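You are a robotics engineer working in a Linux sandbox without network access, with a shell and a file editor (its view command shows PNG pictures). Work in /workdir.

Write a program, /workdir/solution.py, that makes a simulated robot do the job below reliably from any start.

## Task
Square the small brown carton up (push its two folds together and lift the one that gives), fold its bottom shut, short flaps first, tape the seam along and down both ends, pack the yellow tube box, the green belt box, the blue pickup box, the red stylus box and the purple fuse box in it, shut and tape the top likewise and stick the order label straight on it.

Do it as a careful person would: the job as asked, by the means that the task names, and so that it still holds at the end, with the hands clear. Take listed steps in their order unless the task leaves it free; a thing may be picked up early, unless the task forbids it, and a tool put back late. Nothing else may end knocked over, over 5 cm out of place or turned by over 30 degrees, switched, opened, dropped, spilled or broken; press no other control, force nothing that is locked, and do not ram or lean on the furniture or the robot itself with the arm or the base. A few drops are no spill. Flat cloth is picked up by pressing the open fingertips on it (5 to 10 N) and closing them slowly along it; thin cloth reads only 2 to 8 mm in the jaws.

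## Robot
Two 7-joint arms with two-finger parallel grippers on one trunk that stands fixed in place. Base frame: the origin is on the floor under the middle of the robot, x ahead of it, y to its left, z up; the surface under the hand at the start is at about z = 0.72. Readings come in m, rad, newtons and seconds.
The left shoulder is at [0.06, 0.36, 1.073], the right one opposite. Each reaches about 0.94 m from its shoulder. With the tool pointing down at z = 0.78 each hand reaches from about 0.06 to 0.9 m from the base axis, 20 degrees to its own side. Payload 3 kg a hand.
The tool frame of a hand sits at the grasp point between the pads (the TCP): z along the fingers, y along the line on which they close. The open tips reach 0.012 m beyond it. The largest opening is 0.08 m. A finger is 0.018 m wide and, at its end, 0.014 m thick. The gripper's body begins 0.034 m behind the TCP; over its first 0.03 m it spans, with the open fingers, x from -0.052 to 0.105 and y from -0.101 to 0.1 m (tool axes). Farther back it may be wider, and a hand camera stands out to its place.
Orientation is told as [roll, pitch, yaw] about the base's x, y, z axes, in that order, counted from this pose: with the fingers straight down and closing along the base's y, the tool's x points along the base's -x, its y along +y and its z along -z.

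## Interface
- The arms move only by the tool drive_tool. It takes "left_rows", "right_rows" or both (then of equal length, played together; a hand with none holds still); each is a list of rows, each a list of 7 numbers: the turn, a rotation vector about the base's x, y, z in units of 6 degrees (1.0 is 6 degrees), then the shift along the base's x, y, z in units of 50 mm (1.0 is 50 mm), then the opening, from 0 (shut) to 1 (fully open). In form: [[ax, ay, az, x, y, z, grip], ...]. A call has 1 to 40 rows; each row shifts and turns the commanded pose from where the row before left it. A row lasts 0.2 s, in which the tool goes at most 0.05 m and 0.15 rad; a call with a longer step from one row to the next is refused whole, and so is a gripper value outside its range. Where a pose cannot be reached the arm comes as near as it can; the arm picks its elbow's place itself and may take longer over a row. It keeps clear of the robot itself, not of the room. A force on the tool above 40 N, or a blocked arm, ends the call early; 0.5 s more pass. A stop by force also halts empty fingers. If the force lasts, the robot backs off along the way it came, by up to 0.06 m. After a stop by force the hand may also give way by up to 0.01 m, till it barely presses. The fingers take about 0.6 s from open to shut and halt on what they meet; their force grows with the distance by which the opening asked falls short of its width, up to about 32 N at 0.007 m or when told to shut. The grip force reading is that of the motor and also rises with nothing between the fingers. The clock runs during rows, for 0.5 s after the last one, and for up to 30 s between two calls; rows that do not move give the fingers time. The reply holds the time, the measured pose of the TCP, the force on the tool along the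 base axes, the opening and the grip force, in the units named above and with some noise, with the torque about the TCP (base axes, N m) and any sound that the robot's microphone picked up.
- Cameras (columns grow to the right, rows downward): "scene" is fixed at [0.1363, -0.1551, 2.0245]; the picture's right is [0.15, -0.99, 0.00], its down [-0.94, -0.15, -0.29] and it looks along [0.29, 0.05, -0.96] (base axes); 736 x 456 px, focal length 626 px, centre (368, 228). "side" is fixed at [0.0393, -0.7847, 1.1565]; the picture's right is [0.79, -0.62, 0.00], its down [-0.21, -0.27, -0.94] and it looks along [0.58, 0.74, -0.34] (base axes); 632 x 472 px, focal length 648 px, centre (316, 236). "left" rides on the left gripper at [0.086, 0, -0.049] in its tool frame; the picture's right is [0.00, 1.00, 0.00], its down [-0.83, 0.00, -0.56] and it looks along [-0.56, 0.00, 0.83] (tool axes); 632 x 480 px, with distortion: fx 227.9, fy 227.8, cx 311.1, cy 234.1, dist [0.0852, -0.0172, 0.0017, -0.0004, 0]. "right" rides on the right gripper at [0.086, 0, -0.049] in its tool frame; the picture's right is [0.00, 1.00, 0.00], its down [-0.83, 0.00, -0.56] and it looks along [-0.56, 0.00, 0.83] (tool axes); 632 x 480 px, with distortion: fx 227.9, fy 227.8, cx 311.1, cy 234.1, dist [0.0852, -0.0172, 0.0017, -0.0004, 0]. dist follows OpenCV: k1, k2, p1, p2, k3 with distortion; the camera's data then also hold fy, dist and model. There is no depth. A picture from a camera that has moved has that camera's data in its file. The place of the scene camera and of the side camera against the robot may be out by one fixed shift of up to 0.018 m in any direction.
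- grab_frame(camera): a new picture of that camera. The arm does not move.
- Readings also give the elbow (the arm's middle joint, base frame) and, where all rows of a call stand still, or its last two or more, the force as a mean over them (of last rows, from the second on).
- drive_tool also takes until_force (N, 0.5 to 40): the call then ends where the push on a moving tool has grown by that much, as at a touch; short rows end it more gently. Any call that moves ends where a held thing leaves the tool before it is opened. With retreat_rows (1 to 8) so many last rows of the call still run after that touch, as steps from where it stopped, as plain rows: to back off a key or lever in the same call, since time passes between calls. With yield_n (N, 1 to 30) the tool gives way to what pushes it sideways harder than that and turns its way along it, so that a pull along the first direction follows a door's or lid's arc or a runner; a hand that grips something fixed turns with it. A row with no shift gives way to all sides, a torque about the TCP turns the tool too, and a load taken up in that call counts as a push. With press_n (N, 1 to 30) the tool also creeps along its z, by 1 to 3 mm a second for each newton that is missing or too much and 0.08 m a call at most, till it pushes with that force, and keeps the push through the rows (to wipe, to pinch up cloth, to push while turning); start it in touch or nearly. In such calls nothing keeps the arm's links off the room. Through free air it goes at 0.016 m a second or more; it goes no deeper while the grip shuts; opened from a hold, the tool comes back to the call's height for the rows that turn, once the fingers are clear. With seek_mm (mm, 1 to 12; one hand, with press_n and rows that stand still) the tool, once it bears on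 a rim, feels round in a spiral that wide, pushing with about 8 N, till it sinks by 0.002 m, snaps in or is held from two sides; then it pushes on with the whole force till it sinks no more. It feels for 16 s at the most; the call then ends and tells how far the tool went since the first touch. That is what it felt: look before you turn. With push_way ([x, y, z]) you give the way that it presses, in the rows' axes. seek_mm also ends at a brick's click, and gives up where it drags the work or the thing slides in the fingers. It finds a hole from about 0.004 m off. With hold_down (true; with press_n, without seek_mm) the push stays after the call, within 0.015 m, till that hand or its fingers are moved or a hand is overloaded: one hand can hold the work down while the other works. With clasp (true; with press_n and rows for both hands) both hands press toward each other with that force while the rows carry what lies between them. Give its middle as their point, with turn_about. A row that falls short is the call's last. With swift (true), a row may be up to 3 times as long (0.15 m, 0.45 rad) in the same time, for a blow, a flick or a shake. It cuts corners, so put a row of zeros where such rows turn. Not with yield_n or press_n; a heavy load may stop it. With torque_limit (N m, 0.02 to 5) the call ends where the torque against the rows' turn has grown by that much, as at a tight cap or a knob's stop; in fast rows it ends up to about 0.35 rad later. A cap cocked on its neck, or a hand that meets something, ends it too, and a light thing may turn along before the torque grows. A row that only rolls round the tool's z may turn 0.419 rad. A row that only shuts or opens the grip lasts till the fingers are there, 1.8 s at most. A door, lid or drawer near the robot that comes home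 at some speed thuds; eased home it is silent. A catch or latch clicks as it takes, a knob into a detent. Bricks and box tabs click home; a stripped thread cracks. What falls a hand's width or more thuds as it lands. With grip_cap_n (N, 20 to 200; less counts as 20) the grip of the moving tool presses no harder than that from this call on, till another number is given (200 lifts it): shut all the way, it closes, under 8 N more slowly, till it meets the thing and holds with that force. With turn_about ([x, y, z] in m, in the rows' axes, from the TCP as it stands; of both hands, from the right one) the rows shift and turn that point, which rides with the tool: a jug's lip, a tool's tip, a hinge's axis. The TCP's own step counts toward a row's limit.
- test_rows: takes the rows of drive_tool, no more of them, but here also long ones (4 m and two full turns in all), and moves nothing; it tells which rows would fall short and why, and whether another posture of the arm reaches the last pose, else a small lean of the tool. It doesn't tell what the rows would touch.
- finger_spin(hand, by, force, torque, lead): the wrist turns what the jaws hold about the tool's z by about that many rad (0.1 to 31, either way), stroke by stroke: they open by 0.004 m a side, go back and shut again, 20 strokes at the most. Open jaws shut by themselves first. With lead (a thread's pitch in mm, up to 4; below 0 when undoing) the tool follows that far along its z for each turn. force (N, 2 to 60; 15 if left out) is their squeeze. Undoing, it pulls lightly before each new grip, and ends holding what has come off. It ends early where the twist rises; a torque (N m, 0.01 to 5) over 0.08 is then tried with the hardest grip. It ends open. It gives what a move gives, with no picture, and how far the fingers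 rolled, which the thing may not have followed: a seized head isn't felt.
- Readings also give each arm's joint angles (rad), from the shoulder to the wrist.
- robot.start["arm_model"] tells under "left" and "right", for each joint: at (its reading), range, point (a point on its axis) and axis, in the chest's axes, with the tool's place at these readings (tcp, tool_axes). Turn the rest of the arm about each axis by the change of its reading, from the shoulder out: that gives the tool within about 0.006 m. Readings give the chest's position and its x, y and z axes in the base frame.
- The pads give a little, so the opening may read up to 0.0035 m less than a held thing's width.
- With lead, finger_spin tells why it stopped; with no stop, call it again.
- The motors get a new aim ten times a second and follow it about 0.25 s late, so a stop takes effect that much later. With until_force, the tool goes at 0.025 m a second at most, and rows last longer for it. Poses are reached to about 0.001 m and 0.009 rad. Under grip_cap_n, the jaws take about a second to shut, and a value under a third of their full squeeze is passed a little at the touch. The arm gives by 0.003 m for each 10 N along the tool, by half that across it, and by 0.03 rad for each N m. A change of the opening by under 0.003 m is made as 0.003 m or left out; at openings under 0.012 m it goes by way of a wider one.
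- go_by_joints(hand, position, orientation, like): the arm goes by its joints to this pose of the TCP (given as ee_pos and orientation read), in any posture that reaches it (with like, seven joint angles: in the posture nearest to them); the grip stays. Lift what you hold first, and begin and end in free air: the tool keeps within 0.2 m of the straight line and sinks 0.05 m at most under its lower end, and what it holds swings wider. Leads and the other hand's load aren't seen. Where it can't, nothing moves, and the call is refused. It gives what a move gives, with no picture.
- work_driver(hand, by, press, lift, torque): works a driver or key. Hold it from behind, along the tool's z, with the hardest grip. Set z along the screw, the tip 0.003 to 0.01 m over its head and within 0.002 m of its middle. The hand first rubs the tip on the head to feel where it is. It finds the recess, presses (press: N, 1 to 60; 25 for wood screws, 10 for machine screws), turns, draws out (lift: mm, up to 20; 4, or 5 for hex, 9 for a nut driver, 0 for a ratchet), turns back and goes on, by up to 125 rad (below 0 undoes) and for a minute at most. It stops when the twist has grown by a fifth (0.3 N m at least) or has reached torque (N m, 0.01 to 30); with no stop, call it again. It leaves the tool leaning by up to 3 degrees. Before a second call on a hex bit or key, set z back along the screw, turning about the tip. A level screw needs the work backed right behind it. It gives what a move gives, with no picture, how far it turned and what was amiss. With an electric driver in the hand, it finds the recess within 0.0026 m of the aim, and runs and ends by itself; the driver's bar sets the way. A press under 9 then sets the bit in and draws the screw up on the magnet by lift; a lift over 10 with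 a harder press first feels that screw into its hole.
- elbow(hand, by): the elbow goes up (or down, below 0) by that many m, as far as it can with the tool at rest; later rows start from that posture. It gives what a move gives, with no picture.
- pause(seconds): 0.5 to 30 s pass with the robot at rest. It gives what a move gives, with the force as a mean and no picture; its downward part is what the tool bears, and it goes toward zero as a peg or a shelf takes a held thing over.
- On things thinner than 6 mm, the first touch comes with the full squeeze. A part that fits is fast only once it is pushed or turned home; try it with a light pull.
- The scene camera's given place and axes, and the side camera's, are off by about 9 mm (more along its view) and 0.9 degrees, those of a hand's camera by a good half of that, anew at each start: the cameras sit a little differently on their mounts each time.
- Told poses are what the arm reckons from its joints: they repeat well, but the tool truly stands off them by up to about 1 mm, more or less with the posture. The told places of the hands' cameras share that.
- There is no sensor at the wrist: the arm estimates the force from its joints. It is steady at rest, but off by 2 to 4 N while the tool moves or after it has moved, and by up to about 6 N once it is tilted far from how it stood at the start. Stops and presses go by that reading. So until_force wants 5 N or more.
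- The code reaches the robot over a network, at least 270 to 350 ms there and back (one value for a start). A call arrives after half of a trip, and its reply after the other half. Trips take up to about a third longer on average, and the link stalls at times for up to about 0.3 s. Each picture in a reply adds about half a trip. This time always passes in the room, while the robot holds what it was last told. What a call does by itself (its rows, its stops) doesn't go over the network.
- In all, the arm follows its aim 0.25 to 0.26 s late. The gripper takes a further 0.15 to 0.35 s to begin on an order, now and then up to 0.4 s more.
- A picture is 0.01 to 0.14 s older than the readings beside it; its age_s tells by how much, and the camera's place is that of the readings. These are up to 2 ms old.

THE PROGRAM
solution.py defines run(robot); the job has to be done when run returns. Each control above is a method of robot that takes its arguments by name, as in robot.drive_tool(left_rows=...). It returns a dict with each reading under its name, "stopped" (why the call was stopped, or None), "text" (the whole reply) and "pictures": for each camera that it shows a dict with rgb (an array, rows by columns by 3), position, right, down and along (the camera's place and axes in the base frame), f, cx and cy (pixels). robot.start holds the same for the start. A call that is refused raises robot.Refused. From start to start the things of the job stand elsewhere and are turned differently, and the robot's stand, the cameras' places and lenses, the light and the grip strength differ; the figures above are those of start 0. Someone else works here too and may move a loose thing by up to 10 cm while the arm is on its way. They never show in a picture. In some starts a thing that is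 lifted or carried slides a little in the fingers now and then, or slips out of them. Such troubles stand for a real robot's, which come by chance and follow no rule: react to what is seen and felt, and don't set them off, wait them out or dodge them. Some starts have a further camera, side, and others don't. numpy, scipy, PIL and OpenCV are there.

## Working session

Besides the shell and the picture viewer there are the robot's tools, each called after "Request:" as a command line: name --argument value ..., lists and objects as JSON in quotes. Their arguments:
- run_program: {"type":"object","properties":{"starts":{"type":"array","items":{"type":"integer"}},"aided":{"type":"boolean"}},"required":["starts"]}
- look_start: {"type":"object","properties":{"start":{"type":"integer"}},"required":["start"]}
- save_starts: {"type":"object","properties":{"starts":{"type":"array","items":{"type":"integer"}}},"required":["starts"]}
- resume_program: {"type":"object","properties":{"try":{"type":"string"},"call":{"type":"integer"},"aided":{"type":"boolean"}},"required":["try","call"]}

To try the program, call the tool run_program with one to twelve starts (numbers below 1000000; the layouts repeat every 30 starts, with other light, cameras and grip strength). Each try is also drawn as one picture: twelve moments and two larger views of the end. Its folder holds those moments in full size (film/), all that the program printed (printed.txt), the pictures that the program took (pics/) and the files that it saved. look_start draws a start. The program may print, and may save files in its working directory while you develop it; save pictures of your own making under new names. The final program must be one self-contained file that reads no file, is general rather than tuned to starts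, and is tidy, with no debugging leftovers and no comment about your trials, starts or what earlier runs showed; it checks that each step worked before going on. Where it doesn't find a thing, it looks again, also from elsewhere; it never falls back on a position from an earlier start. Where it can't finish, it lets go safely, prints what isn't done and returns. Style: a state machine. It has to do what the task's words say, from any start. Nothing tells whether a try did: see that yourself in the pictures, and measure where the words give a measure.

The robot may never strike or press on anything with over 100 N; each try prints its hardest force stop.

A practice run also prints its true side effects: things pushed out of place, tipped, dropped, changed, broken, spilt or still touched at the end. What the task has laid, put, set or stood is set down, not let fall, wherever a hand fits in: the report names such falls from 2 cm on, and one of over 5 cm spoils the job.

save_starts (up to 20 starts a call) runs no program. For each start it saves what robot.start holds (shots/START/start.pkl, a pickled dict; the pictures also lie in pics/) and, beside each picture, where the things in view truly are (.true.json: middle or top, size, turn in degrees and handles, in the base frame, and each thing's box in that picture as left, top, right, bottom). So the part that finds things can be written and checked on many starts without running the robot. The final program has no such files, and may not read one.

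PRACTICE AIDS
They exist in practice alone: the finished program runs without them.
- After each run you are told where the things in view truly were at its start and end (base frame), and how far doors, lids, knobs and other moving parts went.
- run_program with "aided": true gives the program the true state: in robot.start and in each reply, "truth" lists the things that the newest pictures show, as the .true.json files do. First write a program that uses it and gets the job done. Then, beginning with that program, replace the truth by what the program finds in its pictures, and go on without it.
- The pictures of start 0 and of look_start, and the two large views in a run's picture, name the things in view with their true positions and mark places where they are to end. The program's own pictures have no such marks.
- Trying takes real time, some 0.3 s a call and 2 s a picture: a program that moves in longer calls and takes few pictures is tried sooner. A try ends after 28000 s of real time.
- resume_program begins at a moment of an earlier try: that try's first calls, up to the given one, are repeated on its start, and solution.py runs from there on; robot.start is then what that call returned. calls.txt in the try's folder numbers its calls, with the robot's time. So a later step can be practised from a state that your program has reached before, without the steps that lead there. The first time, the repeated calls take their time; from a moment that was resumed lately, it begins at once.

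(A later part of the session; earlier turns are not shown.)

```bash
cd /workdir; cat src/50_paths.py; cat src/10_arms.py
```

```text
# --------------------------------------------------------------------------------------- paths

def lookout(carton, side, distance=0.15):
    """The pose from which the hand on one side (1 left, -1 right) sees the whole carton."""
    point = carton.point(side * distance)
    point[2] = max(0.98, 2 * carton.middle[2] - BOARD_TOP + (0.135 if carton.posture == "inverted"
                                                             else 0.2))
    return Pose(point, downward(carton.left * side, 20 + (distance - 0.15) * 60), OPEN)


def carried(pose, start, end, R=np.eye(3), **how):
    """The pose of a hand that has taken a point of what it holds elsewhere and turned it by R."""
    return Pose(end + R @ (pose.p - start), R @ pose.R, **how)


def opening_paths(carton, firmness=1.0):
    """Both hands push the folds together while the right one lifts its fold.

    A flat carton opens only under a firm push and a slow lift; else it rises like a plank.
    """
    Q, begin = rot(Z, carton.yaw), max(2.0, 90 - carton.skew)

    def squeeze(angle):
        return np.interp(angle, [8, 16, 25, 40, 70],
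                         [0.01 * firmness, 0.007 * firmness, 0.005, 0.002, 0.001])

    def pusher(angle, push):
        lean, z = np.clip(angle - 16, 0, 42), np.interp(angle, [20, 50], [0.0025, 0.0035])
        s, c = sincos(lean)
        heel = min(2 * FINGER_EDGE, (0.0065 - z) / max(s, 1e-6)) * c
        y = LENGTH + WIDTH * sincos(angle)[1] + heel - push
        return tip(carton.right_fold + Q @ vec(0, y, z), Q @ downward(-Y, -lean), SHUT,
                   x=-FINGER_EDGE)

    def lifter(angle, push):
        y = push - np.interp(angle, [2, 70], [0, 0.002])
        return fold_pad(carton, y, WIDTH * sincos(angle)[0] - 0.0017, 12)

    left, right = ([pose + Z * 0.1, pose + Z * 0.012, pose.but(speed=0.02)]
                   for pose in (pusher(begin, -0.005), lifter(begin, -0.005)))
    for angle in [begin] + [a for a in (5, 8, 12, 16, 20, 25, 30, 40, 50, 60, 68) if a > begin]:
        speed = GENTLE if angle == begin else np.interp(angle, [12, 30], [0.008, 0.03])
        left.append(pusher(angle, squeeze(angle)).but(speed=speed, wait=0.4 * (angle == begin)))
        right.append(lifter(angle, squeeze(angle)).but(speed=speed))
    return left, right


def fold_pad(carton, y, z, roll):
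    """The right hand with its outer finger at the lifted fold and the inner one over the top."""
    Q = rot(Z, carton.yaw)
    return tip(carton.right_fold + Q @ vec(-0.015, y, CARD + z), Q @ rot(X, roll) @ downward(-X),
               OPEN, y=-OPEN / 2)


def bending_paths(carton, pusher):
    """The right hand presses the opened carton on the board and bends it on past square.

    The left fingers part as they leave, so that the fold slips off them. Card springs back, so it
    is held well beyond the square for a while.
    """
    first = max(71.5, 93 - carton.skew)

    def bender(angle, up, **how):
        s, c = sincos(angle)
        return fold_pad(carton, WIDTH * (sincos(first)[1] - c), WIDTH * s + up, 3).but(**how)

    left = [None] + [(pusher + carton.left * y + Z * z).but(opening=opening) for y, z, opening in (
        (0.006, 0, 0.02), (0.013, 0, 0.044), (0.022, 0.01, 0.044), (0.035, 0.04, 0.044),
        (0.06, 0.09, 0.044), (0.08, 0.16, 0.044))]
    right = [bender(first + angle, up, speed=0.008)
             for angle, up in ((0, -0.0055), (1.5, -0.006), (3.5, -0.007))]
    right += [bender(first + 7.5, -0.007, speed=GENTLE), bender(92, -0.006, speed=0.06)]
    right += [bender(angle, up, speed=SLOW)
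              for angle, up in ((102, -0.005), (112, -0.004), (124, -0.003))]
    right += [bender(133, -0.002, speed=GENTLE, wait=4.0)]
    right += [bender(angle, up, speed=SLOW) for angle, up in (
        (125, 0.002), (110, 0.004), (100, 0.008), (90, 0.02), (85, 0.05))]
    return left, right


def short_flap_path(carton, side, end, peak, hold):
    """Fingertips drag a short flap (end 1 near, -1 far) inward by its edge and on past level."""
    along = azimuth(carton.yaw - carton.skew) * side
    inward = -end * side * np.cross(Z, along)
    hinge = carton.point(0, end * SHORT_HINGE, -SHORT_DROP) + along * 0.03
    begin = carton.flaps[(1 - end) // 2]

    def at(reach, up, **how):
        return tip(hinge + inward * reach + Z * up, downward(along, -12), SHUT, **how)

    def arc(angle, **how):
        s, c = sincos(angle)
        if angle > 90:
            return at(0.048 * s + 0.014, 0.048 * c + 0.002, **how)
        press = np.interp(angle, [40, 70], [0.003, 0])
        return at(FLAP * s - 0.006, FLAP * c + 0.002 - press, **how)

    path = [arc(begin) + Z * 0.04, arc(begin) + Z * 0.011, arc(begin, speed=GENTLE)]
    path += [arc(angle, speed=0.09) for angle in range(-15, 106, 15) if begin + 5 < angle < peak]
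    return path + [arc(peak, speed=0.09, wait=hold), arc(100, speed=SLOW), arc(90, speed=SLOW),
                   at(0.058, 0.03, speed=0.15), at(0.058, 0.105)]


def long_flap_push(carton, side, angle, near, radius=0.056, gap=0.0, speed=SLOW):
    """The pose in which a hand leans on the outside of a long flap that stands at this angle."""
    outward, (s, c) = carton.left * side, sincos(angle)
    lean = np.interp(angle, [0, 45], [35, 42])
    way, normal, R = Z * c - outward * s, outward * c + Z * s, downward(outward, lean)
    hinge = carton.point(side * LONG_HINGE, near)
    if angle < -lean:       # the flap's edge rests on the side of the fingers
        if side < 0:        # turned, so that the low camera keeps off the label feeder
            R = rot(Z, np.interp(angle, [-70, -36], [min(0, 82 - carton.yaw), 0])) @ R
        point = hinge + way * FLAP + normal * 0.002 + outward * gap + R[:, 2] * (FLAP - radius)
        leading = -0.014 * np.sign(round(R[:, 1] @ outward, 3))
        return tip(point, R, SHUT, x=-FINGER_EDGE, y=leading, speed=speed)
    edge = -FINGER_EDGE if angle < 90 - lean else FINGER_EDGE
    return tip(hinge + way * radius + normal * (0.002 + gap), R, 0.028, x=edge, speed=speed)


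def sweeping_path(carton, side, end, near):
    """A hand comes in behind a long flap and sweeps it up to an angle; near(angle) tells where."""
    begin = max(-100, carton.flaps[2 + (1 - side) // 2] - 22)
    start = long_flap_push(carton, side, begin, near(begin), gap=0.012 if begin < -50 else 0.004)
    angles = [a for a in (-100, -85, -70, -55, -36, -20, 0, 20, 40) if begin <= a < end] + [end]
    return ([(start + carton.left * side * 0.03 + Z * 0.1).but(speed=FAST),
             (start + carton.left * side * 0.015 + Z * 0.04).but(speed=0.15), start.but(speed=0.08)]
            + [long_flap_push(carton, side, angle, near(angle)) for angle in angles])


def long_flap_drag(carton, side, angle, down=0.0, speed=0.07):
    """Fingertips on the edge of a long flap: dragging it so does not topple an empty carton."""
    s, c = sincos(angle)
    inward = -carton.left * side
    down += np.interp(angle, [0, 20, 45, 70], [0.0055, 0.005, 0.003, 0])
    hinge = carton.point(side * LONG_HINGE, 0.075 if side > 0 else -0.052, -down)
    if side > 0:
        point = hinge + inward * 0.069 * s + Z * (0.069 * c + 0.002 * s)
        return tip(point, downward(carton.near, 10), SHUT, x=FINGER_EDGE, speed=speed)
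    R = downward(-inward, np.interp(angle, [0, 45], [22, 42]))
    if angle < 48:
        return tip(hinge + 0.069 * (inward * s + Z * c), R, SHUT, x=-0.002, speed=speed)
    point = hinge + 0.058 * (inward * s + Z * c) + 0.002 * (Z * s - inward * c)
    return tip(point, R, SHUT, x=FINGER_EDGE, speed=speed)


def dragging_path(carton, side, end):
    """A hand comes down on the edge of a long flap and drags it inward to an angle."""
    begin = min(45, carton.flaps[2 + (1 - side) // 2])
    start = long_flap_drag(carton, side, begin, speed=GENTLE)
    return ([(start + carton.left * side * 0.03 + Z * 0.06).but(speed=FAST),
             (start + Z * 0.03).but(speed=0.15), (start + Z * 0.014).but(speed=0.08),
             start.but(wait=0.2)]
            + [long_flap_drag(carton, side, angle) for angle in (8, 15, 30, 45, 60, 75, 90)
               if begin < angle <= end])


def seam_pin(carton, angle, up=0.0, **how):
    """The left hand with one finger on the left long flap; at 90 degrees it pins both flaps."""
    s, c = sincos(angle)
    opening = np.interp(angle, [0, 60], [OPEN, 0.048])
    point = carton.point(LONG_HINGE - 0.045 * s + 0.002 * c - opening / 2, 0.078,
                         0.045 * c + 0.002 * s + up)
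    return tip(point, downward(carton.near, 10), opening, x=FINGER_EDGE, **how)


def straddling(carton, angle, up=0.0, **how):
    """The left hand with a finger on each long flap while both stand at this angle."""
    (s, c), radius = sincos(angle), np.interp(angle, [30, 44], [0.062, 0.045])
    return tip(carton.point(0, 0.078, radius * c + 0.002 * s + up), downward(carton.near, 10),
               2 * (LONG_HINGE - radius * s + 0.002 * c), x=FINGER_EDGE, **how)


def side_pin(carton, up, **how):
    """The left hand on the shut carton, clear of the gun's way and of the robot's trunk."""
    R = downward(carton.left, np.interp(carton.x, [0.42, 0.45], [36, 45]))
    return tip(carton.point(0.052, 0, 0.002 + up), R, OPEN, x=FINGER_EDGE, **how)


def spreading_path(carton, side):
    """A hand reaches into the carton and bends a long flap far outward, so that it stays level."""
    outward = carton.left * side

    def at(angle, gap=0.0, up=0.0, **how):
        s, c = sincos(angle)
        lean = np.interp(angle, [10, 70], [25, 10])
        radius = np.interp(angle, [0, 45], [0.053, 0.045])
        point = (carton.point(side * LONG_HINGE, 0.02, up) + radius * (outward * s + Z * c)
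                 + (0.002 + gap) * (Z * s - outward * c))
        edge = FINGER_EDGE if angle < 90 + lean else -FINGER_EDGE
        return tip(point, downward(outward, lean), SHUT, x=edge, **how)

    begin = min(0, -carton.flaps[2 + (1 - side) // 2])
    return ([at(0, -0.06, 0.1), at(begin, 0.016, 0.05), at(begin, 0.016, speed=SLOW)]
            + [at(angle, speed=0.09) for angle in (begin, 15, 30, 45, 60, 80, 99, 101, 120, 135)]
            + [at(147, speed=0.09, wait=4.0), at(120, speed=0.15), at(101, speed=0.15),
               at(99, 0.01, speed=0.15), at(99, 0.04, speed=0.15), at(99, 0.04, 0.1)])


END_WALL = LENGTH / 2 + CARD + 0.012    # where the roller's axle is when it touches an end


def gun_grasp(gun, roll=5):
    """The open hand at the gun's handle; rolled, its body keeps off the feeder beside it."""
    return Pose(gun.point(0, 0, -0.005), gun.R @ rot(X, roll) @ downward(-X), 0.044)


def gun_lifting(gun):
    """The hand raises the gun's handle while the board bears its head, till it hangs steeply.

    Lifted level, the gun would swivel between the pads.
    """
    grasp, path = gun_grasp(gun, 0), []
    for angle in (4, 10, 18, 27, 35):
        s, c = sincos(angle)
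        path.append(Pose(grasp.p + Z * (0.178 * s + 0.039 * (c - 1)), grasp.R @ rot(Y, -angle),
                         speed=SLOW))
    return path


def gun_pose(carton, slide, near, up, slope, speed=0.05, wait=0.0):
    """The right hand with the gun's roller at a place over the seam and its handle at a slope."""
    s, c = sincos(slope)
    R = frame(carton.left, -(carton.near * c + Z * s))
    R = rot(Z, -carton.skew * np.interp(up, [-0.01, 0.005], [1, 0])) @ R   # flat on the end walls
    return Pose(carton.point(0, near, up + 0.002) - R @ (ROLLER + slide), R, None, speed, wait)
# ---------------------------------------------------------------------------------------- arms

OPEN, SHUT = 0.08, 0.0
FAST, SLOW, GENTLE = 0.24, 0.1, 0.02    # tool speeds in m/s
LIGHT_GRIP, TAPING_GRIP, FULL_GRIP = 20, 30, 200    # limits of the squeeze in newtons
FINGER_TIP = 0.012                      # beyond the grasp point
FINGER_EDGE = 0.009                     # half a finger's width
ROW_TIME, ROW_TURN, ROWS_PER_CALL = 0.2, 0.145, 40
PLAIN_POSTURE = [0.0, 0.0, 0.0, 2.2, 0.0, 0.9, 0.0]
ELBOW_AHEAD = [1.2, 0.6, 0.2, 2.1, -1.6, 1.3, 0.8]      # for the left hand pointing forward


class Trouble(Exception):
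    """A step did not go as it should."""


class OutOfReach(Trouble):
    """An arm could not follow its path."""


@dataclass
class Pose:
    """An aim for one hand, the speed to it, and the time to stay there."""
    p: np.ndarray
    R: np.ndarray
    opening: float = None
    speed: float = FAST
    wait: float = 0.0

    def __add__(self, shift):
        return replace(self, p=self.p + shift)

    def __sub__(self, shift):
        return replace(self, p=self.p - shift)

    def but(self, **changes):
        return replace(self, **changes)

    def back(self, distance):
        """The pose drawn back along the fingers."""
        return self - self.R[:, 2] * distance

    def at_height(self, z):
        return self + Z * (z - self.p[2])


def tip(point, R, opening=None, x=0.0, y=0.0, **how):
    """The pose that puts the spot (x, y) of the fingertips' plane on a point."""
    return Pose(point - R @ vec(x, y, FINGER_TIP), R, opening, **how)


def downward(camera_side, lean=0):
    """Axes of a hand that points down and leans toward the side on which its camera is."""
    s, c = sincos(lean)
    return frame(-Z * c - camera_side * s, camera_side)


def heading(hand, R):
    """The turn of a hand about the vertical, counted the way its wrist can go."""
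    middle = -60 if hand == "left" else 60
    return middle + wrap(bearing(-R[:, 0]) - middle)


class Arms:
    """Drives the hands through lists of poses and keeps the latest readings."""

    def __init__(self, robot):
        self.robot = robot
        self.reading = dict(robot.start)
        self.aim = {}
        self.heard = ""         # the sounds during the last move
        for hand in HANDS:
            self.aim[hand] = self.pose(hand).but(opening=self.width(hand))

    def pose(self, hand):
        R = Rotation.from_euler("xyz", self.reading[hand + "_orientation"]).as_matrix()
        return Pose(vec(*self.reading[hand + "_ee_pos"]), R @ downward(-X))

    def width(self, hand):
        return self.reading[hand + "_gripper_width"]

    def force(self, hand):
        return vec(*self.reading[hand + "_wrist_force"])

    def holds(self, hand):
        """Whether a hand that was told to shut has something between its fingers."""
        return self.aim[hand].opening == SHUT and self.width(hand) > 0.0015

    def settle(self, *hands):
        """Count the next rows from the measured pose; only for hands that touch nothing."""
        for hand in hands:
            self.aim[hand] = self.pose(hand).but(opening=self.aim[hand].opening)

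    def move(self, left=None, right=None, **options):
        """Play the paths side by side; None in a path keeps that hand where it is.

        Returns True if a touch asked for by until_force ended the move.
        """
        paths = {hand: path for hand, path in zip(HANDS, (left, right)) if path}
        rows, goal = self._rows(paths)
        self.heard = ""
        for first in range(0, len(rows[next(iter(paths))]), ROWS_PER_CALL):
            last = first + ROWS_PER_CALL
            part = {hand + "_rows": rows[hand][first:last] for hand in paths}
            reply = self._call(self.robot.drive_tool, **part, **options)
            missed = "out of reach" in reply["text"] and any(
                np.linalg.norm(self.aim[hand].p + np.sum(rows[hand][:last], axis=0)[3:6] * 0.05
                               - self.pose(hand).p) > 0.008 for hand in paths)
            if reply["stopped"] or missed:
                for hand in paths:
                    squeezing = self.reading[hand + "_grasp_force"] > 5
                    self.aim[hand].opening = SHUT if squeezing else self.width(hand)
                self.settle(*paths)
                if "until_force" in options and "as was asked" in str(reply["stopped"]):
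                    return True
                raise Trouble(reply["stopped"]) if reply["stopped"] else OutOfReach(
                    "a pose was out of reach")
        self.aim.update(goal)
        return False

    def travel(self, left=None, right=None, elbow_swing=0.35):
        """Take empty hands through free air, and leave their arms in a plain posture."""
        poses = {hand: pose for hand, pose in zip(HANDS, (left, right)) if pose}
        with suppress(OutOfReach):
            self.move(**{hand: [pose] for hand, pose in poses.items()})
        for hand, pose in poses.items():
            joints = self.reading[hand + "_joint angles"]
            wound = abs(joints[2]) > elbow_swing or abs(joints[4]) > 1.5 or joints[5] < 0.1
            if wound or np.linalg.norm(self.pose(hand).p - pose.p) > 0.01:
                try:
                    self.unwind(hand, pose)
                except OutOfReach:      # too cramped here: do it in the open space at the side
                    aside = vec(0.5, 0.4 if hand == "left" else -0.4, 1.1)
                    with suppress(OutOfReach):
                        self.move(**{hand: [Pose(aside, self.aim[hand].R)]})
                    self.unwind(hand, Pose(aside, downward(-X)))
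                    self.move(**{hand: [pose]})
        self.settle(*poses)

    def hold_down(self, force):
        """Let the left hand press down on what it touches, till it is moved again."""
        self.move([self.aim["left"].but(wait=0.8)], press_n=force, push_way=[0, 0, -1],
                  hold_down=True)

    def reaches(self, hand, path):
        """Whether the hand can follow a path from where it is."""
        rows = self._rows({hand: path})[0][hand][:ROWS_PER_CALL]
        try:
            return "every row is in reach" in self.robot.test_rows(**{hand + "_rows": rows})["text"]
        except self.robot.Refused:
            return False

    def unwind(self, hand, pose, like=PLAIN_POSTURE):
        """Go through free air to a pose, with the joints as near as can be to given angles."""
        angles = Rotation.from_matrix(pose.R @ downward(-X).T).as_euler("xyz")
        reply = self._call(self.robot.go_by_joints, hand=hand, position=pose.p.tolist(),
                           orientation=angles.tolist(), like=like)
        self.settle(hand)
        if reply["stopped"]:
            raise Trouble(reply["stopped"])

    def lift_elbow(self, hand, height):
        """Swing an elbow up to a height, as far as it goes, while the hand stays where it is."""
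        by = height - self.reading[hand + "_elbow"][2]
        if by > 0.03:
            with suppress(OutOfReach):
                self._call(self.robot.elbow, hand=hand, by=by)

    def _call(self, control, **arguments):
        try:
            reply = control(**arguments)
        except self.robot.Refused as refusal:
            raise OutOfReach(f"a move was refused: {refusal}") from refusal
        self.reading.update(reply)
        self.heard += "".join(line for line in reply["text"].splitlines()
                              if line.startswith("heard"))
        return reply

    def _rows(self, paths):
        """The rows for some paths, and the aims at which they end."""
        now = {hand: self.aim[hand] for hand in paths}
        rows = {hand: [] for hand in paths}
        for goals in itertools.zip_longest(*paths.values()):
            legs = {hand: Leg(hand, now[hand], goal or now[hand].but(wait=0))
                    for hand, goal in zip(paths, goals)}
            count = max(leg.count for leg in legs.values())
            still = round(max(leg.goal.wait for leg in legs.values()) / ROW_TIME)
            for hand, leg in legs.items():
                rows[hand] += leg.rows(count, still)
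                now[hand] = leg.goal.but(speed=FAST, wait=0)
        return rows, now


class Leg:
    """The straight way of one hand from a pose to the next."""

    def __init__(self, hand, start, goal):
        self.start = start
        self.goal = goal if goal.opening is not None else goal.but(opening=start.opening)
        self.shift = goal.p - start.p
        self.swing = np.zeros(3)
        if max(start.R[2, 2], goal.R[2, 2]) < -0.7:
            swing = heading(hand, goal.R) - heading(hand, start.R)
            if abs(swing) > 120:        # the shortest turn may be one that the wrist cannot make
                self.swing = Z * math.radians(swing)
        self.rest = rotvec(turn(-self.swing) @ goal.R @ start.R.T)
        angle = np.linalg.norm(self.swing + self.rest)
        self.count = max(1, math.ceil(np.linalg.norm(self.shift) / (goal.speed * ROW_TIME) - 1e-6),
                         math.ceil(angle / ROW_TURN))

    def rows(self, count, still):
        grip = float(np.clip(self.goal.opening / OPEN, 0, 1))
        turned = [turn(self.swing * f) @ turn(self.rest * f) for f in np.linspace(0, 1, count + 1)]
        shift = (self.shift / count / 0.05).tolist()
        rows = [(np.degrees(rotvec(b @ a.T)) / 6).round(9).tolist() + shift + [grip]
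                for a, b in zip(turned, turned[1:])]
        return rows + [[0.0] * 6 + [grip]] * still
```

```bash
cd /workdir; grep -n "def " src/30_eyes.py src/40_grasps.py src/25_fit.py src/20_things.py; sed -n '/def find_box/,/def shows_inside/p' src/30_eyes.py; cat src/40_grasps.py
```

```text
src/30_eyes.py:6:def hand_blocks(pose, opening):
src/30_eyes.py:16:def card_mask(view):
src/30_eyes.py:20:def table_mask(view):
src/30_eyes.py:24:def colour_mask(view, colour):
src/30_eyes.py:34:def level_frame(x, y, yaw, z=BOARD_TOP):
src/30_eyes.py:38:def plan(views, masks, middle, half, z, pitch):
src/30_eyes.py:48:def dense_places(views, masks, middle, half, z, window, least):
src/30_eyes.py:60:def colour_cast(views, board):
src/30_eyes.py:73:def region(view, block):
src/30_eyes.py:79:def hull_of(mask, more=0.0):
src/30_eyes.py:90:def box_hulls(views, colour, space):
src/30_eyes.py:116:def coverage(view, mask, points):
src/30_eyes.py:124:def flap_evidence(views, masks, carton):
src/30_eyes.py:146:def fit_carton(views, masks, guess, reaches):
src/30_eyes.py:148:    def carton(n):
src/30_eyes.py:151:    def scene(n):
src/30_eyes.py:162:def with_flaps_seen(views, masks, carton):
src/30_eyes.py:173:        def evidence(angle):
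src/30_eyes.py:181:def measure_carton(views, masks, guess, flaps_known=False):
src/30_eyes.py:188:def carton_guesses(views, masks, expected, board):
src/30_eyes.py:206:def fit_box(hulls, guess, floor, tilt):
src/30_eyes.py:208:    def box(n):
src/30_eyes.py:219:def measure_box(hulls, size, board):
src/30_eyes.py:235:def fit_gun(views, guess, spread, reaches):
src/30_eyes.py:237:    def gun(n):
src/30_eyes.py:247:def fit_label(views, guess):
src/30_eyes.py:257:    def label(n):
src/30_eyes.py:267:def tape_contrast(view, carton, near, up):
src/30_eyes.py:281:    def __init__(self, arms):
src/30_eyes.py:286:    def look(self, *hands):
src/30_eyes.py:304:    def find_board(self, views):
src/30_eyes.py:321:    def calibrate(self, views, board):
src/30_eyes.py:336:        def remounted(n):
src/30_eyes.py:339:        def scene(n):
src/30_eyes.py:355:    def find_carton(self, views, expected, board, flaps_known=False):
src/30_eyes.py:365:    def find_box(self, views, name, board, expected=None):
src/30_eyes.py:387:    def find_gun(self, views, board):
src/30_eyes.py:394:            def redness(gun):
src/30_eyes.py:408:    def find_gun_slide(self):
src/30_eyes.py:413:        def scene(slide):
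src/30_eyes.py:421:    def find_label(self, views, board):
src/30_eyes.py:424:    def shows_inside(self, views, carton, name):
src/30_eyes.py:434:    def taped(self, views, carton):
src/30_eyes.py:436:        def contrast(near, up):
src/30_eyes.py:444:    def find_laid_label(self, views, carton):
src/40_grasps.py:7:def surface_points(middle, size, spacing=0.012):
src/40_grasps.py:24:def clearance(pose, obstacles):
src/40_grasps.py:33:def stretch(pose):
src/40_grasps.py:40:def effort(pose, obstacles):
src/40_grasps.py:66:    def width(self, box):
src/40_grasps.py:69:    def oddness(self):
src/40_grasps.py:73:    def pose(self, box):
src/40_grasps.py:82:def packing_reach(item):
src/40_grasps.py:87:def packing_grips(box, item):
src/40_grasps.py:95:def turning_grips(box, item):
src/40_grasps.py:106:def resting(point, R, size):
src/40_grasps.py:111:def moving_grips(box):
src/40_grasps.py:120:def drawing_touches(box, way, obstacles):
src/40_grasps.py:133:def ranked(grips, box, obstacles):
src/25_fit.py:16:    def corrected(self, mount=np.zeros(6), cast=np.zeros(2)):
src/25_fit.py:23:    def project(self, points):
src/25_fit.py:32:    def ground(self, pixel, z):
src/25_fit.py:38:    def shows(self, points, solids=()):
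src/25_fit.py:48:def sample(image, pixels):
src/25_fit.py:57:def edge_spots(solids):
src/25_fit.py:61:def contours(view, solids, behind=(), free=True):
src/25_fit.py:85:def steps(mask, pixels, normals, reach):
src/25_fit.py:100:def fit(scene, start, spread, reaches=(24, 16, 10, 6, 4, 3, 2)):
src/25_fit.py:116:        def shifts(other):
src/20_things.py:31:    def R(self):
src/20_things.py:35:    def middle(self):
src/20_things.py:43:    def left(self):
src/20_things.py:47:    def near(self):
src/20_things.py:51:    def rim(self):
src/20_things.py:55:    def point(self, left=0.0, near=0.0, up=0.0):
src/20_things.py:60:    def right_fold(self):
src/20_things.py:65:    def panels(self):
src/20_things.py:100:    def lies_flat(self, box):
src/20_things.py:120:def gun_parts(gun):
src/20_things.py:126:def furniture(board):
    def find_box(self, views, name, board, expected=None):
        """A box, with its z axis upward and its other axes as near as can be to the expected."""
        item = ITEMS[name]
        masks = [colour_mask(view, item.colour) for view in views]
        places = dense_places(views, masks, board.point(0.03, 0.19, 0), (0.27, 0.4),
                              BOARD_TOP + 0.015, (0.044, 0.044), 0.04)
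        side = 1.6 * max(item.size) + 0.03
        best, box = 0.35, None
        for place in places:
            readings = box_hulls(views, item.colour, Block(place, np.eye(3), vec(side, side, 0.05)))
            for face, (k, hulls) in itertools.product(range(3), enumerate(readings)):
                doubt = 0.12 * (face > 0) + 0.018 * k       # boxes mostly lie on their usual face
                if hulls and best + doubt < 0.92:
                    support, found = measure_box(hulls, np.roll(item.size, face), board)
                    if support - doubt > best:
                        best, box = support - doubt, found
        if box is None or expected is None:
            return box
        turns = [Block(box.p, box.R @ rot(Z, 90 * k), box.size[[k % 2, 1 - k % 2, 2]])
                 for k in range(4)]
        return min(turns, key=lambda other: np.abs(other.corners() - expected.corners()).sum())

    def find_gun(self, views, board):
        """The frame of the tape gun, if it lies with its hub upward."""
        masks = [colour_mask(view, RED) for view in views]
        top = BOARD_TOP + GUN_HEIGHT + HUB[2]
        fits = []
        for hub in dense_places(views, masks, board.point(0, -0.2, 0), (0.25, 0.4), top,
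                                (0.052, 0.052), 0.6):
            def redness(gun):
                points = np.array([gun.point(x, 0, -0.005) for x in np.linspace(0, 0.12, 12)])
                return sum(sample(mask, view.project(points)).sum()
                           for view, mask in zip(views, masks))

            guess = max((Block(hub - rot(Z, yaw) @ HUB, rot(Z, yaw)) for yaw in range(0, 360, 3)),
                        key=redness)
            reaches = (16, 10, 6, 4, 3, 2, 2)
            fits.append(fit_gun(views, guess, [0.01, 0.01, 1e-4, 1e-4, 1e-4, 0.1], reaches))
            support, gun = fit_gun(views, guess, [0.01, 0.01, 0.01, 0.15, 0.15, 0.1], reaches)
            fits.append((support - 0.15, gun))
        support, gun = max(fits, key=FIRST, default=(0, None))
        return gun if support > 0.65 else None

    def find_gun_slide(self):
        """How far the gun has slid in the right hand, told by the inner edge of its roll."""
        hand = self.arms.pose("right")
        view = replace(self.look("right")[0], screens=[])

        def scene(slide):
            core = Disc(hand.p + hand.R @ (ROLL_CORE + slide), hand.R, vec(0.0762, 0.0762, 0))
            return [(view, -view.light, [core])]

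        slide, support = fit(scene, np.zeros(3), [0.01, 0.002, 0.004],
                             (60, 40, 24, 16, 10, 6, 4, 3))
        return slide * vec(1, 0, 1) if support > 0.5 else None

    def find_label(self, views, board):
        return fit_label(views, board.part((0.063, -0.208, 0.075), LABEL_SIZE))

    def shows_inside(self, views, carton, name):
# -------------------------------------------------------------------------------------- grasps

LEFT_SHOULDER = vec(0.06, 0.36, 1.073)
SPARE_OPENING = 0.018


def surface_points(middle, size, spacing=0.012):
    """Points all over a block that lies along the axes."""
    grids = [np.linspace(-s / 2, s / 2, max(2, int(s / spacing) + 1)) for s in size]
    points = np.array(list(itertools.product(*grids)))
    return points[np.isclose(np.abs(points), np.divide(size, 2)).any(axis=1)] + middle


HAND_POINTS = np.vstack([
    surface_points((0, 0, -0.05), (0.042, 0.204, 0.032)),
    surface_points((0, 0, -0.1), (0.06, 0.204, 0.068), 0.02),
    surface_points((-0.041, 0, -0.062), (0.022, 0.04, 0.048)),
    surface_points((0.093, 0, -0.06), (0.036, 0.036, 0.036)),
    surface_points((0, 0, -0.2), (0.1, 0.1, 0.14), 0.03)])
FINGER_POINTS = np.vstack([surface_points((0, 0.007, 0), (0.018, 0.014, 0.024), 0.007),
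                           surface_points((0, 0.0135, -0.023), (0.018, 0.027, 0.022), 0.009)])


def clearance(pose, obstacles):
    """How far the hand stays from the obstacles, at a pose and on its way there and away."""
    finger = FINGER_POINTS + Y * pose.opening / 2
    points = np.vstack([HAND_POINTS, finger, finger * vec(1, -1, 1)]) @ pose.R.T
    places = (pose, pose.back(0.025), pose.back(0.06), pose + Z * 0.03)
    points = np.vstack([points + place.p for place in places])
    return min(block.distance(points).min() for block in obstacles)


def stretch(pose):
    """How far from the shoulder the left wrist has to be for a pose."""
    wrist = pose.back(0.207).p - LEFT_SHOULDER
    along = wrist @ pose.R[:, 2]
    return math.hypot(along, np.linalg.norm(wrist - along * pose.R[:, 2]) - 0.088)


def effort(pose, obstacles):
    """How awkward a pose is for the left hand, or None if it cannot be taken."""
    twist = abs(heading("left", pose.R) + 60 - bearing(pose.p - LEFT_SHOULDER))
    if twist > 150 or max(stretch(pose), stretch(pose + Z * 0.1)) > 0.705:
        return None
    room = clearance(pose, obstacles)
    if room < 0.002:
        return None
    return twist / 180 + max(0, stretch(pose) - 0.66) * 20 + max(0, 0.008 - room) * 200


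@dataclass
class Grip:
    """A way to hold a box, told in the box's own axes so that it holds wherever the box is.

    With a roll or a yaw the jaws meet the box askew and straighten it as they shut. A box that
    lies on the wrong face is set down leaning, so that it falls on the right one.
    """
    quarter_turns: int
    depth: float
    offset: float = 0.0     # of the fingers from the box's middle, toward the camera
    pitch: float = 0.0
    roll: float = 0.0
    yaw: float = 0.0
    lean: tuple = (0.0, 0.0, 0.0)       # a rotation vector

    def width(self, box):
        return box.size[1 - self.quarter_turns % 2]

    def oddness(self):
        return (abs(self.offset) * 20 - self.depth * 120 + abs(self.pitch) / 40
                + abs(self.roll) / 12 + abs(self.yaw) / 15)

    def pose(self, box):
        width, (s, c) = self.width(box), sincos(abs(self.yaw))
        depth = self.depth + width / 2 * sincos(abs(self.roll))[0]
        R = box.R @ downward(azimuth(90 * self.quarter_turns + self.yaw))
        point = box.point(0, 0, box.size[2] / 2 - depth) + R[:, 0] * self.offset
        R = R @ rot(Y, self.pitch) @ rot(X, self.roll)
        return tip(point, R, (width + 2 * FINGER_EDGE * s) / c + SPARE_OPENING)


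def packing_reach(item):
    """Where along the seam the hand goes for an item, clear of both standing short flaps."""
    return math.copysign(np.clip(abs(item.near), 0.017, 0.043), item.near)


def packing_grips(box, item):
    """The grips with which a box can go straight into its place."""
    depth = 0.012 if item.base else 0.007 + (item.size[2] - 0.026) / 2
    offset = abs(item.near) - abs(packing_reach(item))
    grips = [Grip(k, depth, offset) for k in range(4)]
    return [grip for grip in grips if abs(grip.width(box) - item.size[1]) < 0.002]


def turning_grips(box, item):
    """The grips with which a box can be tipped over on to the face on which it is packed."""
    short = int(np.argmin(np.abs(box.size[:2] - item.size[2])))
    lean = (Y, X)[short] * (math.atan2(box.size[short], box.size[2]) + 0.22)
    floor = [Block(-Z, np.eye(3), vec(2, 2, 2))]
    grips = [Grip(k, depth, pitch=pitch, lean=tuple(lean * way)) for k, depth, pitch, way
             in itertools.product(range(4), (0.014, 0.009), (0, -18, 18, -35, 35), (1, -1))]
    return [grip for grip in grips if grip.pose(box).opening <= OPEN and clearance(
        grip.pose(resting(np.zeros(3), turn(grip.lean), box.size)), floor) > 0.003]


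def resting(point, R, size):
    """A box with these axes that stands on a level floor, with its middle over a point of it."""
    return Block(point + Z * (np.abs(R[2]) @ size / 2), R, size)


def moving_grips(box):
    """All grips with which a box can be put somewhere else."""
    grips = [Grip(k, depth, end * (box.size[k % 2] / 2 - 0.014), pitch, roll, yaw)
             for k, depth, end, pitch, roll, yaw in itertools.product(
                 range(4), (0.014, 0.009), (0, -1, 1), (0, -18, 18, -35, 35, -50, 50),
                 range(-30, 31, 10), (0, -13, 13))]
    return [grip for grip in grips if grip.pose(box).opening <= OPEN]


def drawing_touches(box, way, obstacles):
    """Poses with the fingertips on a box, from which it can be drawn along, the best first."""
    corner = np.sign(way @ box.R[:, :2]) * (box.size[:2] / 2 - FINGER_EDGE)
    touches = []
    for share, lean, swing in itertools.product((0, 0.35, 0.7, 1), (25, 40, 50), (0, -25, 25)):
        pose = tip(box.point(*corner * share, box.size[2] / 2),
                   downward(rot(Z, swing) @ -way, -lean), SHUT, x=-FINGER_EDGE)
        if min(clearance(pose + way * drawn, obstacles) for drawn in (0, 0.035)) > 0.002:
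            cost = share + lean / 100 + abs(swing) / 50 + max(0, stretch(pose) - 0.695) * 70
            touches.append((cost, pose))
    return [pose for _, pose in sorted(touches, key=FIRST)]


def ranked(grips, box, obstacles):
    """The best grips that the left hand can take, the easiest first."""
    near = [block for block in obstacles if block.distance(box.p) < 0.25]
    costs = ((effort(grip.pose(box), near), grip) for grip in sorted(grips, key=Grip.oddness))
    costs = ((cost + grip.oddness(), grip) for cost, grip in costs if cost is not None)
    return [grip for _, grip in sorted(itertools.islice(costs, 40), key=FIRST)]
```

```bash
cd /workdir; cat dev/h_o2.py; echo ----; cat dev/h_o5.py; echo ----; cat dev/h_opt.py; echo ----; cat dev/ed.py; echo ----; cat tools/sq.py; echo ---; cat dev/h_log.py
```

```text
STOP_AT=('stand',None); MAX_TROUBLES=2
----

STOP_AT=('stand',None); MAX_TROUBLES=1
_bp=bending_paths
def bending_paths(*a,**k):
    global STEPWISE
    STEPWISE=('square',); return _bp(*a,**k)
_op=opening_paths
def opening_paths(*a,**k):
    global STEPWISE
    STEPWISE=(); return _op(*a,**k)
----

STOP_AT=(None,None); MAX_TROUBLES=8
----
def sub(f,a,b,n=1):
    f='/workdir/'+f; s=open(f).read(); assert s.count(a)>=1,(f,a); assert n!=1 or s.count(a)==1,(f,a,s.count(a)); open(f,'w').write(s.replace(a,b))
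def between(f,a,b,new):
    f='/workdir/'+f; s=open(f).read(); i=s.index(a); j=s.index(b,i) if b else len(s); open(f,'w').write(s[:i]+new+s[j:])
E,J,P,A,T,G='src/30_eyes.py','src/60_job.py','src/50_paths.py','src/10_arms.py','src/20_things.py','src/40_grasps.py'
----
import re,sys
for r in sys.argv[1:]:
    print('==',r)
    T=open('/workdir/runs/'+r+'/log.txt').read().split('\n')
    on=False
    for i,l in enumerate(T):
        if l.startswith('['):
            on='square' in l
            if on: print(l[:80])
        elif on and ' drive ' in l:
            m=re.findall(r'([lr])\[([^]]*)\]F(\[[^]]*\])',l); c=re.search(r'C\[([^]]*)\]y(\S+)',l); w=re.search(r' [lr]w(\d+)',l)
            e=re.findall(r'[lr]e\[([^]]*)\]',T[i+1])
            print(' '.join(f"{h} {p.split(',',1)[1]} {F}" for h,p,F in m), c and c[1].split(',',1)[1]+' '+c[2], w and w[1], e, 'STOP' if 'stopped' in l else '')
---


# ---- dev: logging, state saving, resuming
import pickle as _pk, base64 as _b64, time as _time
_LOG=open('log.txt','w'); _JOINTS=open('joints.txt','w'); _SAVED=[]; _GRABS=[]; _TRUTH={}
def log(*a): print(*a,file=_LOG,flush=True)
def _flat(o):
    if isinstance(o,(Block,Carton,Pose)): return (type(o).__name__,{k:_flat(v) for k,v in vars(o).items()})
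    if isinstance(o,dict): return {k:_flat(v) for k,v in o.items()}
    return o
def _unflat(o):
    if isinstance(o,tuple) and len(o)==2 and o[0] in ('Block','Carton','Pose'): return globals()[o[0]](**{k:_unflat(v) for k,v in o[1].items()})
    if isinstance(o,dict): return {k:_unflat(v) for k,v in o.items()}
    return o
def _angles(T):
    o=[]
    for t in T:
        n=t['name']
        if n=='small brown carton': o.insert(0,f"C{t['centre']}y{t['yaw']:.0f}t{t['tilt']}")
        elif 'now' in t and 'carton' in n: o.append(''.join(w[0] for w in n.split()[3:])+f"{t['now']:.0f}")
    return ' '.join(sorted(o)).replace(', ',',')
class Spy:
    def __init__(s,robot): s._r=robot; s.start=robot.start; s.Refused=robot.Refused; s.t=robot.start.get('t',0); s.n=0; s.job=None; s.state=''; s.grip=0; s.see(robot.start)
    def see(s,r):
        for t in r.get('truth',[]): _TRUTH[t['name']]=dict(t,seen=s.n)
    def __getattr__(s,name):
        f=getattr(s._r,name)
        def call(**k):
            s.n+=1
            try: r=f(**k)
            except s.Refused as e: log('  #%d'%s.n,name,'REFUSED',e); raise
            s.t=r.get('t',s.t); s.see(r); s.grip=max(s.grip,r.get('right_grasp_force',0))
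            if name=='grab_frame':
                j=s.job; _GRABS.append(dict(n=s.n,cam=k['camera'],state=s.state,t=s.t,truth=dict(_TRUTH),carton=_flat(j.carton),aim=_flat(j.arms.aim),packed=[n for n in ITEMS if n not in j.boxes],done=set(j.done)))
                _pk.dump(_GRABS,open('grabs.pkl','wb'))
            elif name=='test_rows':
                if 'fall short' in r['text']: log('  #%d'%s.n,'test:',r['text'][:150].replace('\n',' '))
            else:
                extra=[l[:170] for l in r['text'].split('\n') if l.startswith('heard') or 'reach' in l]
                _JOINTS.write('%d %s %s %s %s %s\n'%(s.n,s.state,*[np.round(r[h+k],2).tolist() for k in ('_joint angles','_elbow') for h in HANDS])); _JOINTS.flush()
                hs=[h for h in HANDS if h+'_rows' in k or k.get('hand')==h]
                log('  #%d t%.0f'%(s.n,s.t),name[:5],*[f"{h[0]}{r[h+'_ee_pos']}F{np.round(r[h+'_wrist_force']).astype(int).tolist()}w{r[h+'_gripper_width']}".replace(', ',',') for h in hs],r['stopped'] or '',*extra,_angles(r.get('truth',[])))
            return r
        return call
_KEEP=('board','carton','boxes','done','gun_home','gun_slide','strips','inspected')
def _traced(name):
    f=getattr(Job,name)
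    def g(self):
        spy=self.arms.robot; spy.state=name
        _SAVED.append(dict(n=spy.n,t=spy.t,state=name,aim=_flat(self.arms.aim),eyes=_flat({k:v for k,v in vars(self.eyes).items() if k in('mounts','casts')}),truth=dict(_TRUTH),**{k:_pk.loads(_pk.dumps(_flat(getattr(self,k)))) for k in _KEEP}))
        _pk.dump(_SAVED,open('states.pkl','wb'))
        c=self.carton
        log('[%d] %s t=%.0f'%(len(_SAVED)-1,name,spy.t),c and '%s %.3f %.3f y%.1f s%.0f %s'%(c.posture,c.x,c.y,c.yaw,c.skew,np.round(c.flaps).astype(int)))
        if name==STOP_AT[0] and (STOP_AT[1] is None or c.posture==STOP_AT[1]): raise SystemExit
        try: return f(self)
        except Trouble as e:
            log('  TROUBLE',e); _TROUBLES.append(e)
            if len(_TROUBLES)>MAX_TROUBLES:
                for cam in ('scene','left','right'): spy.grab_frame(camera=cam)
                print('stop at',name,e); raise SystemExit
            raise
    setattr(Job,name,g)
for _n in 'survey assess clear square stand fold_short fold_long tape inspect_tape tip_over set_upright spread pack label press_label inspect_label raise_flaps stow_gun pin inspect_flaps'.split():
    if hasattr(Job,_n): _traced(_n)
_move0=Arms.move
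def _move(self,left=None,right=None,**o):
    r=_move0(self,left,right,**o); j=self.robot.job; out=[]
    for h,p in zip(HANDS,(left,right)):
        if p:
            m,a=self.pose(h),self.aim[h]; out.append(h[0]+'e'+str(np.round((m.p-a.p)*1000,1).tolist())+str(np.round(np.degrees(rotvec(m.R@a.R.T)),1).tolist()))
    if j.gun_slide is not None and right:
        m=self.pose('right'); c=j.carton; d=m.p+m.R@(ROLLER+j.gun_slide)-c.point(); g=_TRUTH.get('red tape gun')
        out.append('roller l%.1f n%.1f u%.1f'%(d@c.left*1000,d@c.near*1000,d[2]*1000))
        F=vec(*self.reading['right_wrist_force']); out.append('Fn%.1f Fz%.1f Tz%.2f'%(F@c.near,F[2],vec(*self.reading['right_ft_torque'])@m.R[:,2])); G=self.reading['right_grasp_force']
        if g and g['seen']==self.robot.n: out.append('gun'+str(np.round((vec(*g['centre'])-m.p)@m.R*1000).astype(int).tolist()))
    log('  #%d ~'%self.robot.n,' '.join(out).replace(', ',','),'G%.0f'%self.reading['right_grasp_force'])
    return r
def _stepwise(self,left=None,right=None,**o):
    if self.robot.state not in STEPWISE or o: return _move(self,left,right,**o)
    for a,b in itertools.zip_longest(left or [],right or []):
        if a or b: _move(self,a and [a],b and [b])
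Arms.move=_stepwise; STEPWISE=()
STOP_AT=(None,None); MAX_TROUBLES=0; _TROUBLES=[]; RESUME=None
def run(robot):
    spy=Spy(robot); j=spy.job=Job(spy); first='survey'
    if RESUME:
        S=_pk.loads(_b64.b64decode(RESUME)); first=S['state']; spy.n=S['n']; j.arms.aim=_unflat(S['aim']); vars(j.eyes).update(_unflat(S['eyes']))
        for k,v in S['truth'].items(): _TRUTH.setdefault(k,v)
        for k in _KEEP: setattr(j,k,_unflat(S[k]))
        j.strips=Counter(j.strips)
        for n in S.get('packed',[]): j.boxes.pop(n,None)
    try: j.run(first)
    except SystemExit: pass
    log('END t=%.0f grip %s'%(spy.t,spy.grip))
```

```bash
cd /workdir; sed -n 1,133p src/20_things.py; ls runs | tail -20; cat tools/s.sh tools/l.sh
```

```text
# -------------------------------------------------------------------------------------- things

LENGTH, WIDTH, HEIGHT = 0.2, 0.135, 0.086   # of the carton, between its creases
CARD, FLAP = 0.0035, 0.068
LONG_HINGE, SHORT_HINGE = 0.069, 0.102      # the flaps' hinges, from the carton's middle
SHORT_DROP = 0.004                          # the short flaps hinge lower than the long ones
FOLDED = 70                                 # a flap that is seen beyond this angle is shut
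SQUARE = 14                                 # a carton with no more skew than this is square
ALL_SHUT = (90, 90, 90, 90)

# How the carton's own axes (across the seam, along it, toward the end in work) lie at yaw 0.
POSTURES = {"lying": rot(Y, -90), "inverted": np.eye(3), "on end": rot(X, -90),
            "upright": np.eye(3)}


@dataclass
class Carton:
    """The carton as last seen. Flat, it is a lying carton with a skew of nearly 90 degrees.

    The flaps are those of the end in work, in the order near, far, left, right: 0 is straight
    up, 90 shut and -90 spread outward.
    """
    posture: str
    x: float
    y: float
    yaw: float
    skew: float = 0.0
    flaps: tuple = (0.0, 0.0, 0.0, 0.0)

    @property
    def R(self):
        return rot(Z, self.yaw) @ POSTURES[self.posture]

    @property
    def middle(self):
        above_board = {"lying": CARD + WIDTH / 2 * sincos(self.skew)[1],
                       "inverted": FLAP + HEIGHT / 2 + 0.0005,
                       "on end": LENGTH / 2 + CARD + 0.0005,
                       "upright": HEIGHT / 2 + 0.002}[self.posture]
        return vec(self.x, self.y, BOARD_TOP + above_board)

    @property
    def left(self):
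        return azimuth(self.yaw + (90 if self.posture == "lying" else 0))

    @property
    def near(self):
        return np.cross(Z, self.left)

    @property
    def rim(self):
        """Height of the long flaps' hinges while the carton stands."""
        return self.middle[2] + HEIGHT / 2

    def point(self, left=0.0, near=0.0, up=0.0):
        """A point counted from the middle of the rim."""
        return vec(self.x, self.y, self.rim + up) + self.left * left + self.near * near

    @property
    def right_fold(self):
        """The spot on the board under the right fold of the lying carton."""
        span = LENGTH + WIDTH * sincos(self.skew)[0]
        return vec(self.x, self.y, BOARD_TOP) - self.left * span / 2

    def panels(self):
        """Walls and flaps, as blocks."""
        s, c = sincos(self.skew)
        slant, middle, R = vec(c, -s, 0), self.middle, self.R
        below = 0.0 if self.posture in ("lying", "inverted") else 90.0
        blocks = []
        for k, angle in enumerate(self.flaps):
            side = 1 - 2 * (k % 2)
            if k < 2:
                crease, outward = Y * LENGTH / 2, np.cross(Z, slant)
                span, half_height = WIDTH, HEIGHT / 2 - SHORT_DROP
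            else:
                crease, outward, span, half_height = slant * WIDTH / 2, X, LENGTH, HEIGHT / 2
            outward = outward * side
            wall, along = crease * side + outward * CARD / 2, np.cross(Z, outward)
            blocks.append(Block(middle + R @ wall, R @ frame(Z, along),
                                vec(span + CARD, CARD, 2 * half_height)))
            for end, bend in ((1, angle), (-1, below)):
                s, c = sincos(bend)
                way = Z * end * c - outward * s
                centre = wall + Z * end * half_height + way * FLAP / 2
                blocks.append(Block(middle + R @ centre, R @ frame(way, along),
                                    vec(span - CARD, CARD, FLAP)))
        return blocks


@dataclass
class Item:
    """A box to pack and its place in the carton."""
    colour: tuple       # its hue, how far off that may be, and the least saturation
    size: tuple         # along the seam, across it and upward when packed
    near: float         # its middle, along the seam
    left: float         # and across it
    base: float = 0.0   # height of the box that it lies on

    def lies_flat(self, box):
        return abs(box.size[2] - self.size[2]) < 0.002


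RED = (7, 16, 0.45)
ITEMS = {
    "yellow tube box": Item((83, 11, 0.6), (0.085, 0.034, 0.034), -0.050, 0.008),
    "green belt box": Item((141, 16, 0.44), (0.075, 0.045, 0.022), -0.050, 0.008, base=0.034),
    "blue pickup box": Item((232, 30, 0.22), (0.048, 0.048, 0.034), 0.057, 0.004),
    "red stylus box": Item(RED, (0.030, 0.036, 0.026), 0.012, -0.012),
    "purple fuse box": Item((302, 24, 0.22), (0.055, 0.030, 0.022), 0.057, 0.004, base=0.034),
}
GUN_HEIGHT = 0.044      # of the tape gun's own frame, just above its handle, where it lies
HUB = vec(-0.065, -0.026, 0.01)             # in that frame
ROLL_CORE = vec(0.0637, -0.027, -0.0145)    # in the tool's axes while the right hand holds the gun
ROLLER = vec(0.17, 0.0345, 0.01)            # the middle of its axle, likewise
LABEL_SIZE = vec(0.09, 0.06, 0.0004)
BOARD_SIZE = vec(0.33, 0.78, BOARD_TOP - TABLE_TOP)


def gun_parts(gun):
    """The red hub and handle of the tape gun, given its frame."""
    return [Disc(gun.point(*HUB), gun.R, vec(0.0714, 0.0714, 0)),
            gun.part((0.063, 0.0005, -0.014), (0.122, 0.021, 0.024))]


def furniture(board):
    """The fixed things that a hand has to keep off, given the frame of the board's top."""
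    return [Block(board.point(0, 0, -0.005), board.R, BOARD_SIZE),
            Block(board.point(0.2, 0, -0.03), board.R, vec(0.84, 1.3, 0.04)),            # table
            Block(board.point(0.101, -0.208, 0.0375), board.R, vec(0.118, 0.12, 0.075)),  # feeder
            Block(board.point(0.275, 0, 0.121), board.R @ rot(Y, 35), vec(0.012, 0.42, 0.32))]


106_start5021
106_start5022
106_start5023
106_start5024
106_start5025
106_start5026
106_start5027
106_start5028
106_start5029
106_start5030
106_start5031
107_start5020
107_start5026
107_start5027
107_start5028
107_start5029
108_start4029
108_start5026
108_start5028
108_start5029
#!/bin/bash
for d in /workdir/runs/$1*; do echo "== ${d##*/}"; grep -v '^  #' $d/log.txt | grep -v '\] assess' | cut -c1-${2:-130}; done
#!/bin/bash
# l.sh RUN from to : compact log lines
python3 - "$@" <<'P'
import sys,re,glob
d=glob.glob('/workdir/runs/'+sys.argv[1]+'*')[0]; a,b=int(sys.argv[2]),int(sys.argv[3]); w=int(sys.argv[4]) if len(sys.argv)>4 else 230
T=re.sub(r'\n  #\d+ ~',' |',open(d+'/log.txt').read()); n=0
for l in T.split('\n'):
    m=re.match(r'  #(\d+)',l)
    if m: n=int(m[1])
    if a<=n<=b:
        l=re.sub(r' [a-z]{2,3}-?\d+(?= |$)',lambda m:m[0] if re.match(r' ([bf][bt]f|[lr][bt]f)',m[0]) and len(sys.argv)>5 else '',l); l=re.sub(r'[lr]e\[[^]]*\]\[[^]]*\] ?','',l); l=l.replace('0.','.').replace(' drive','').replace('  ',' ')
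        print(l[:w])
P
```

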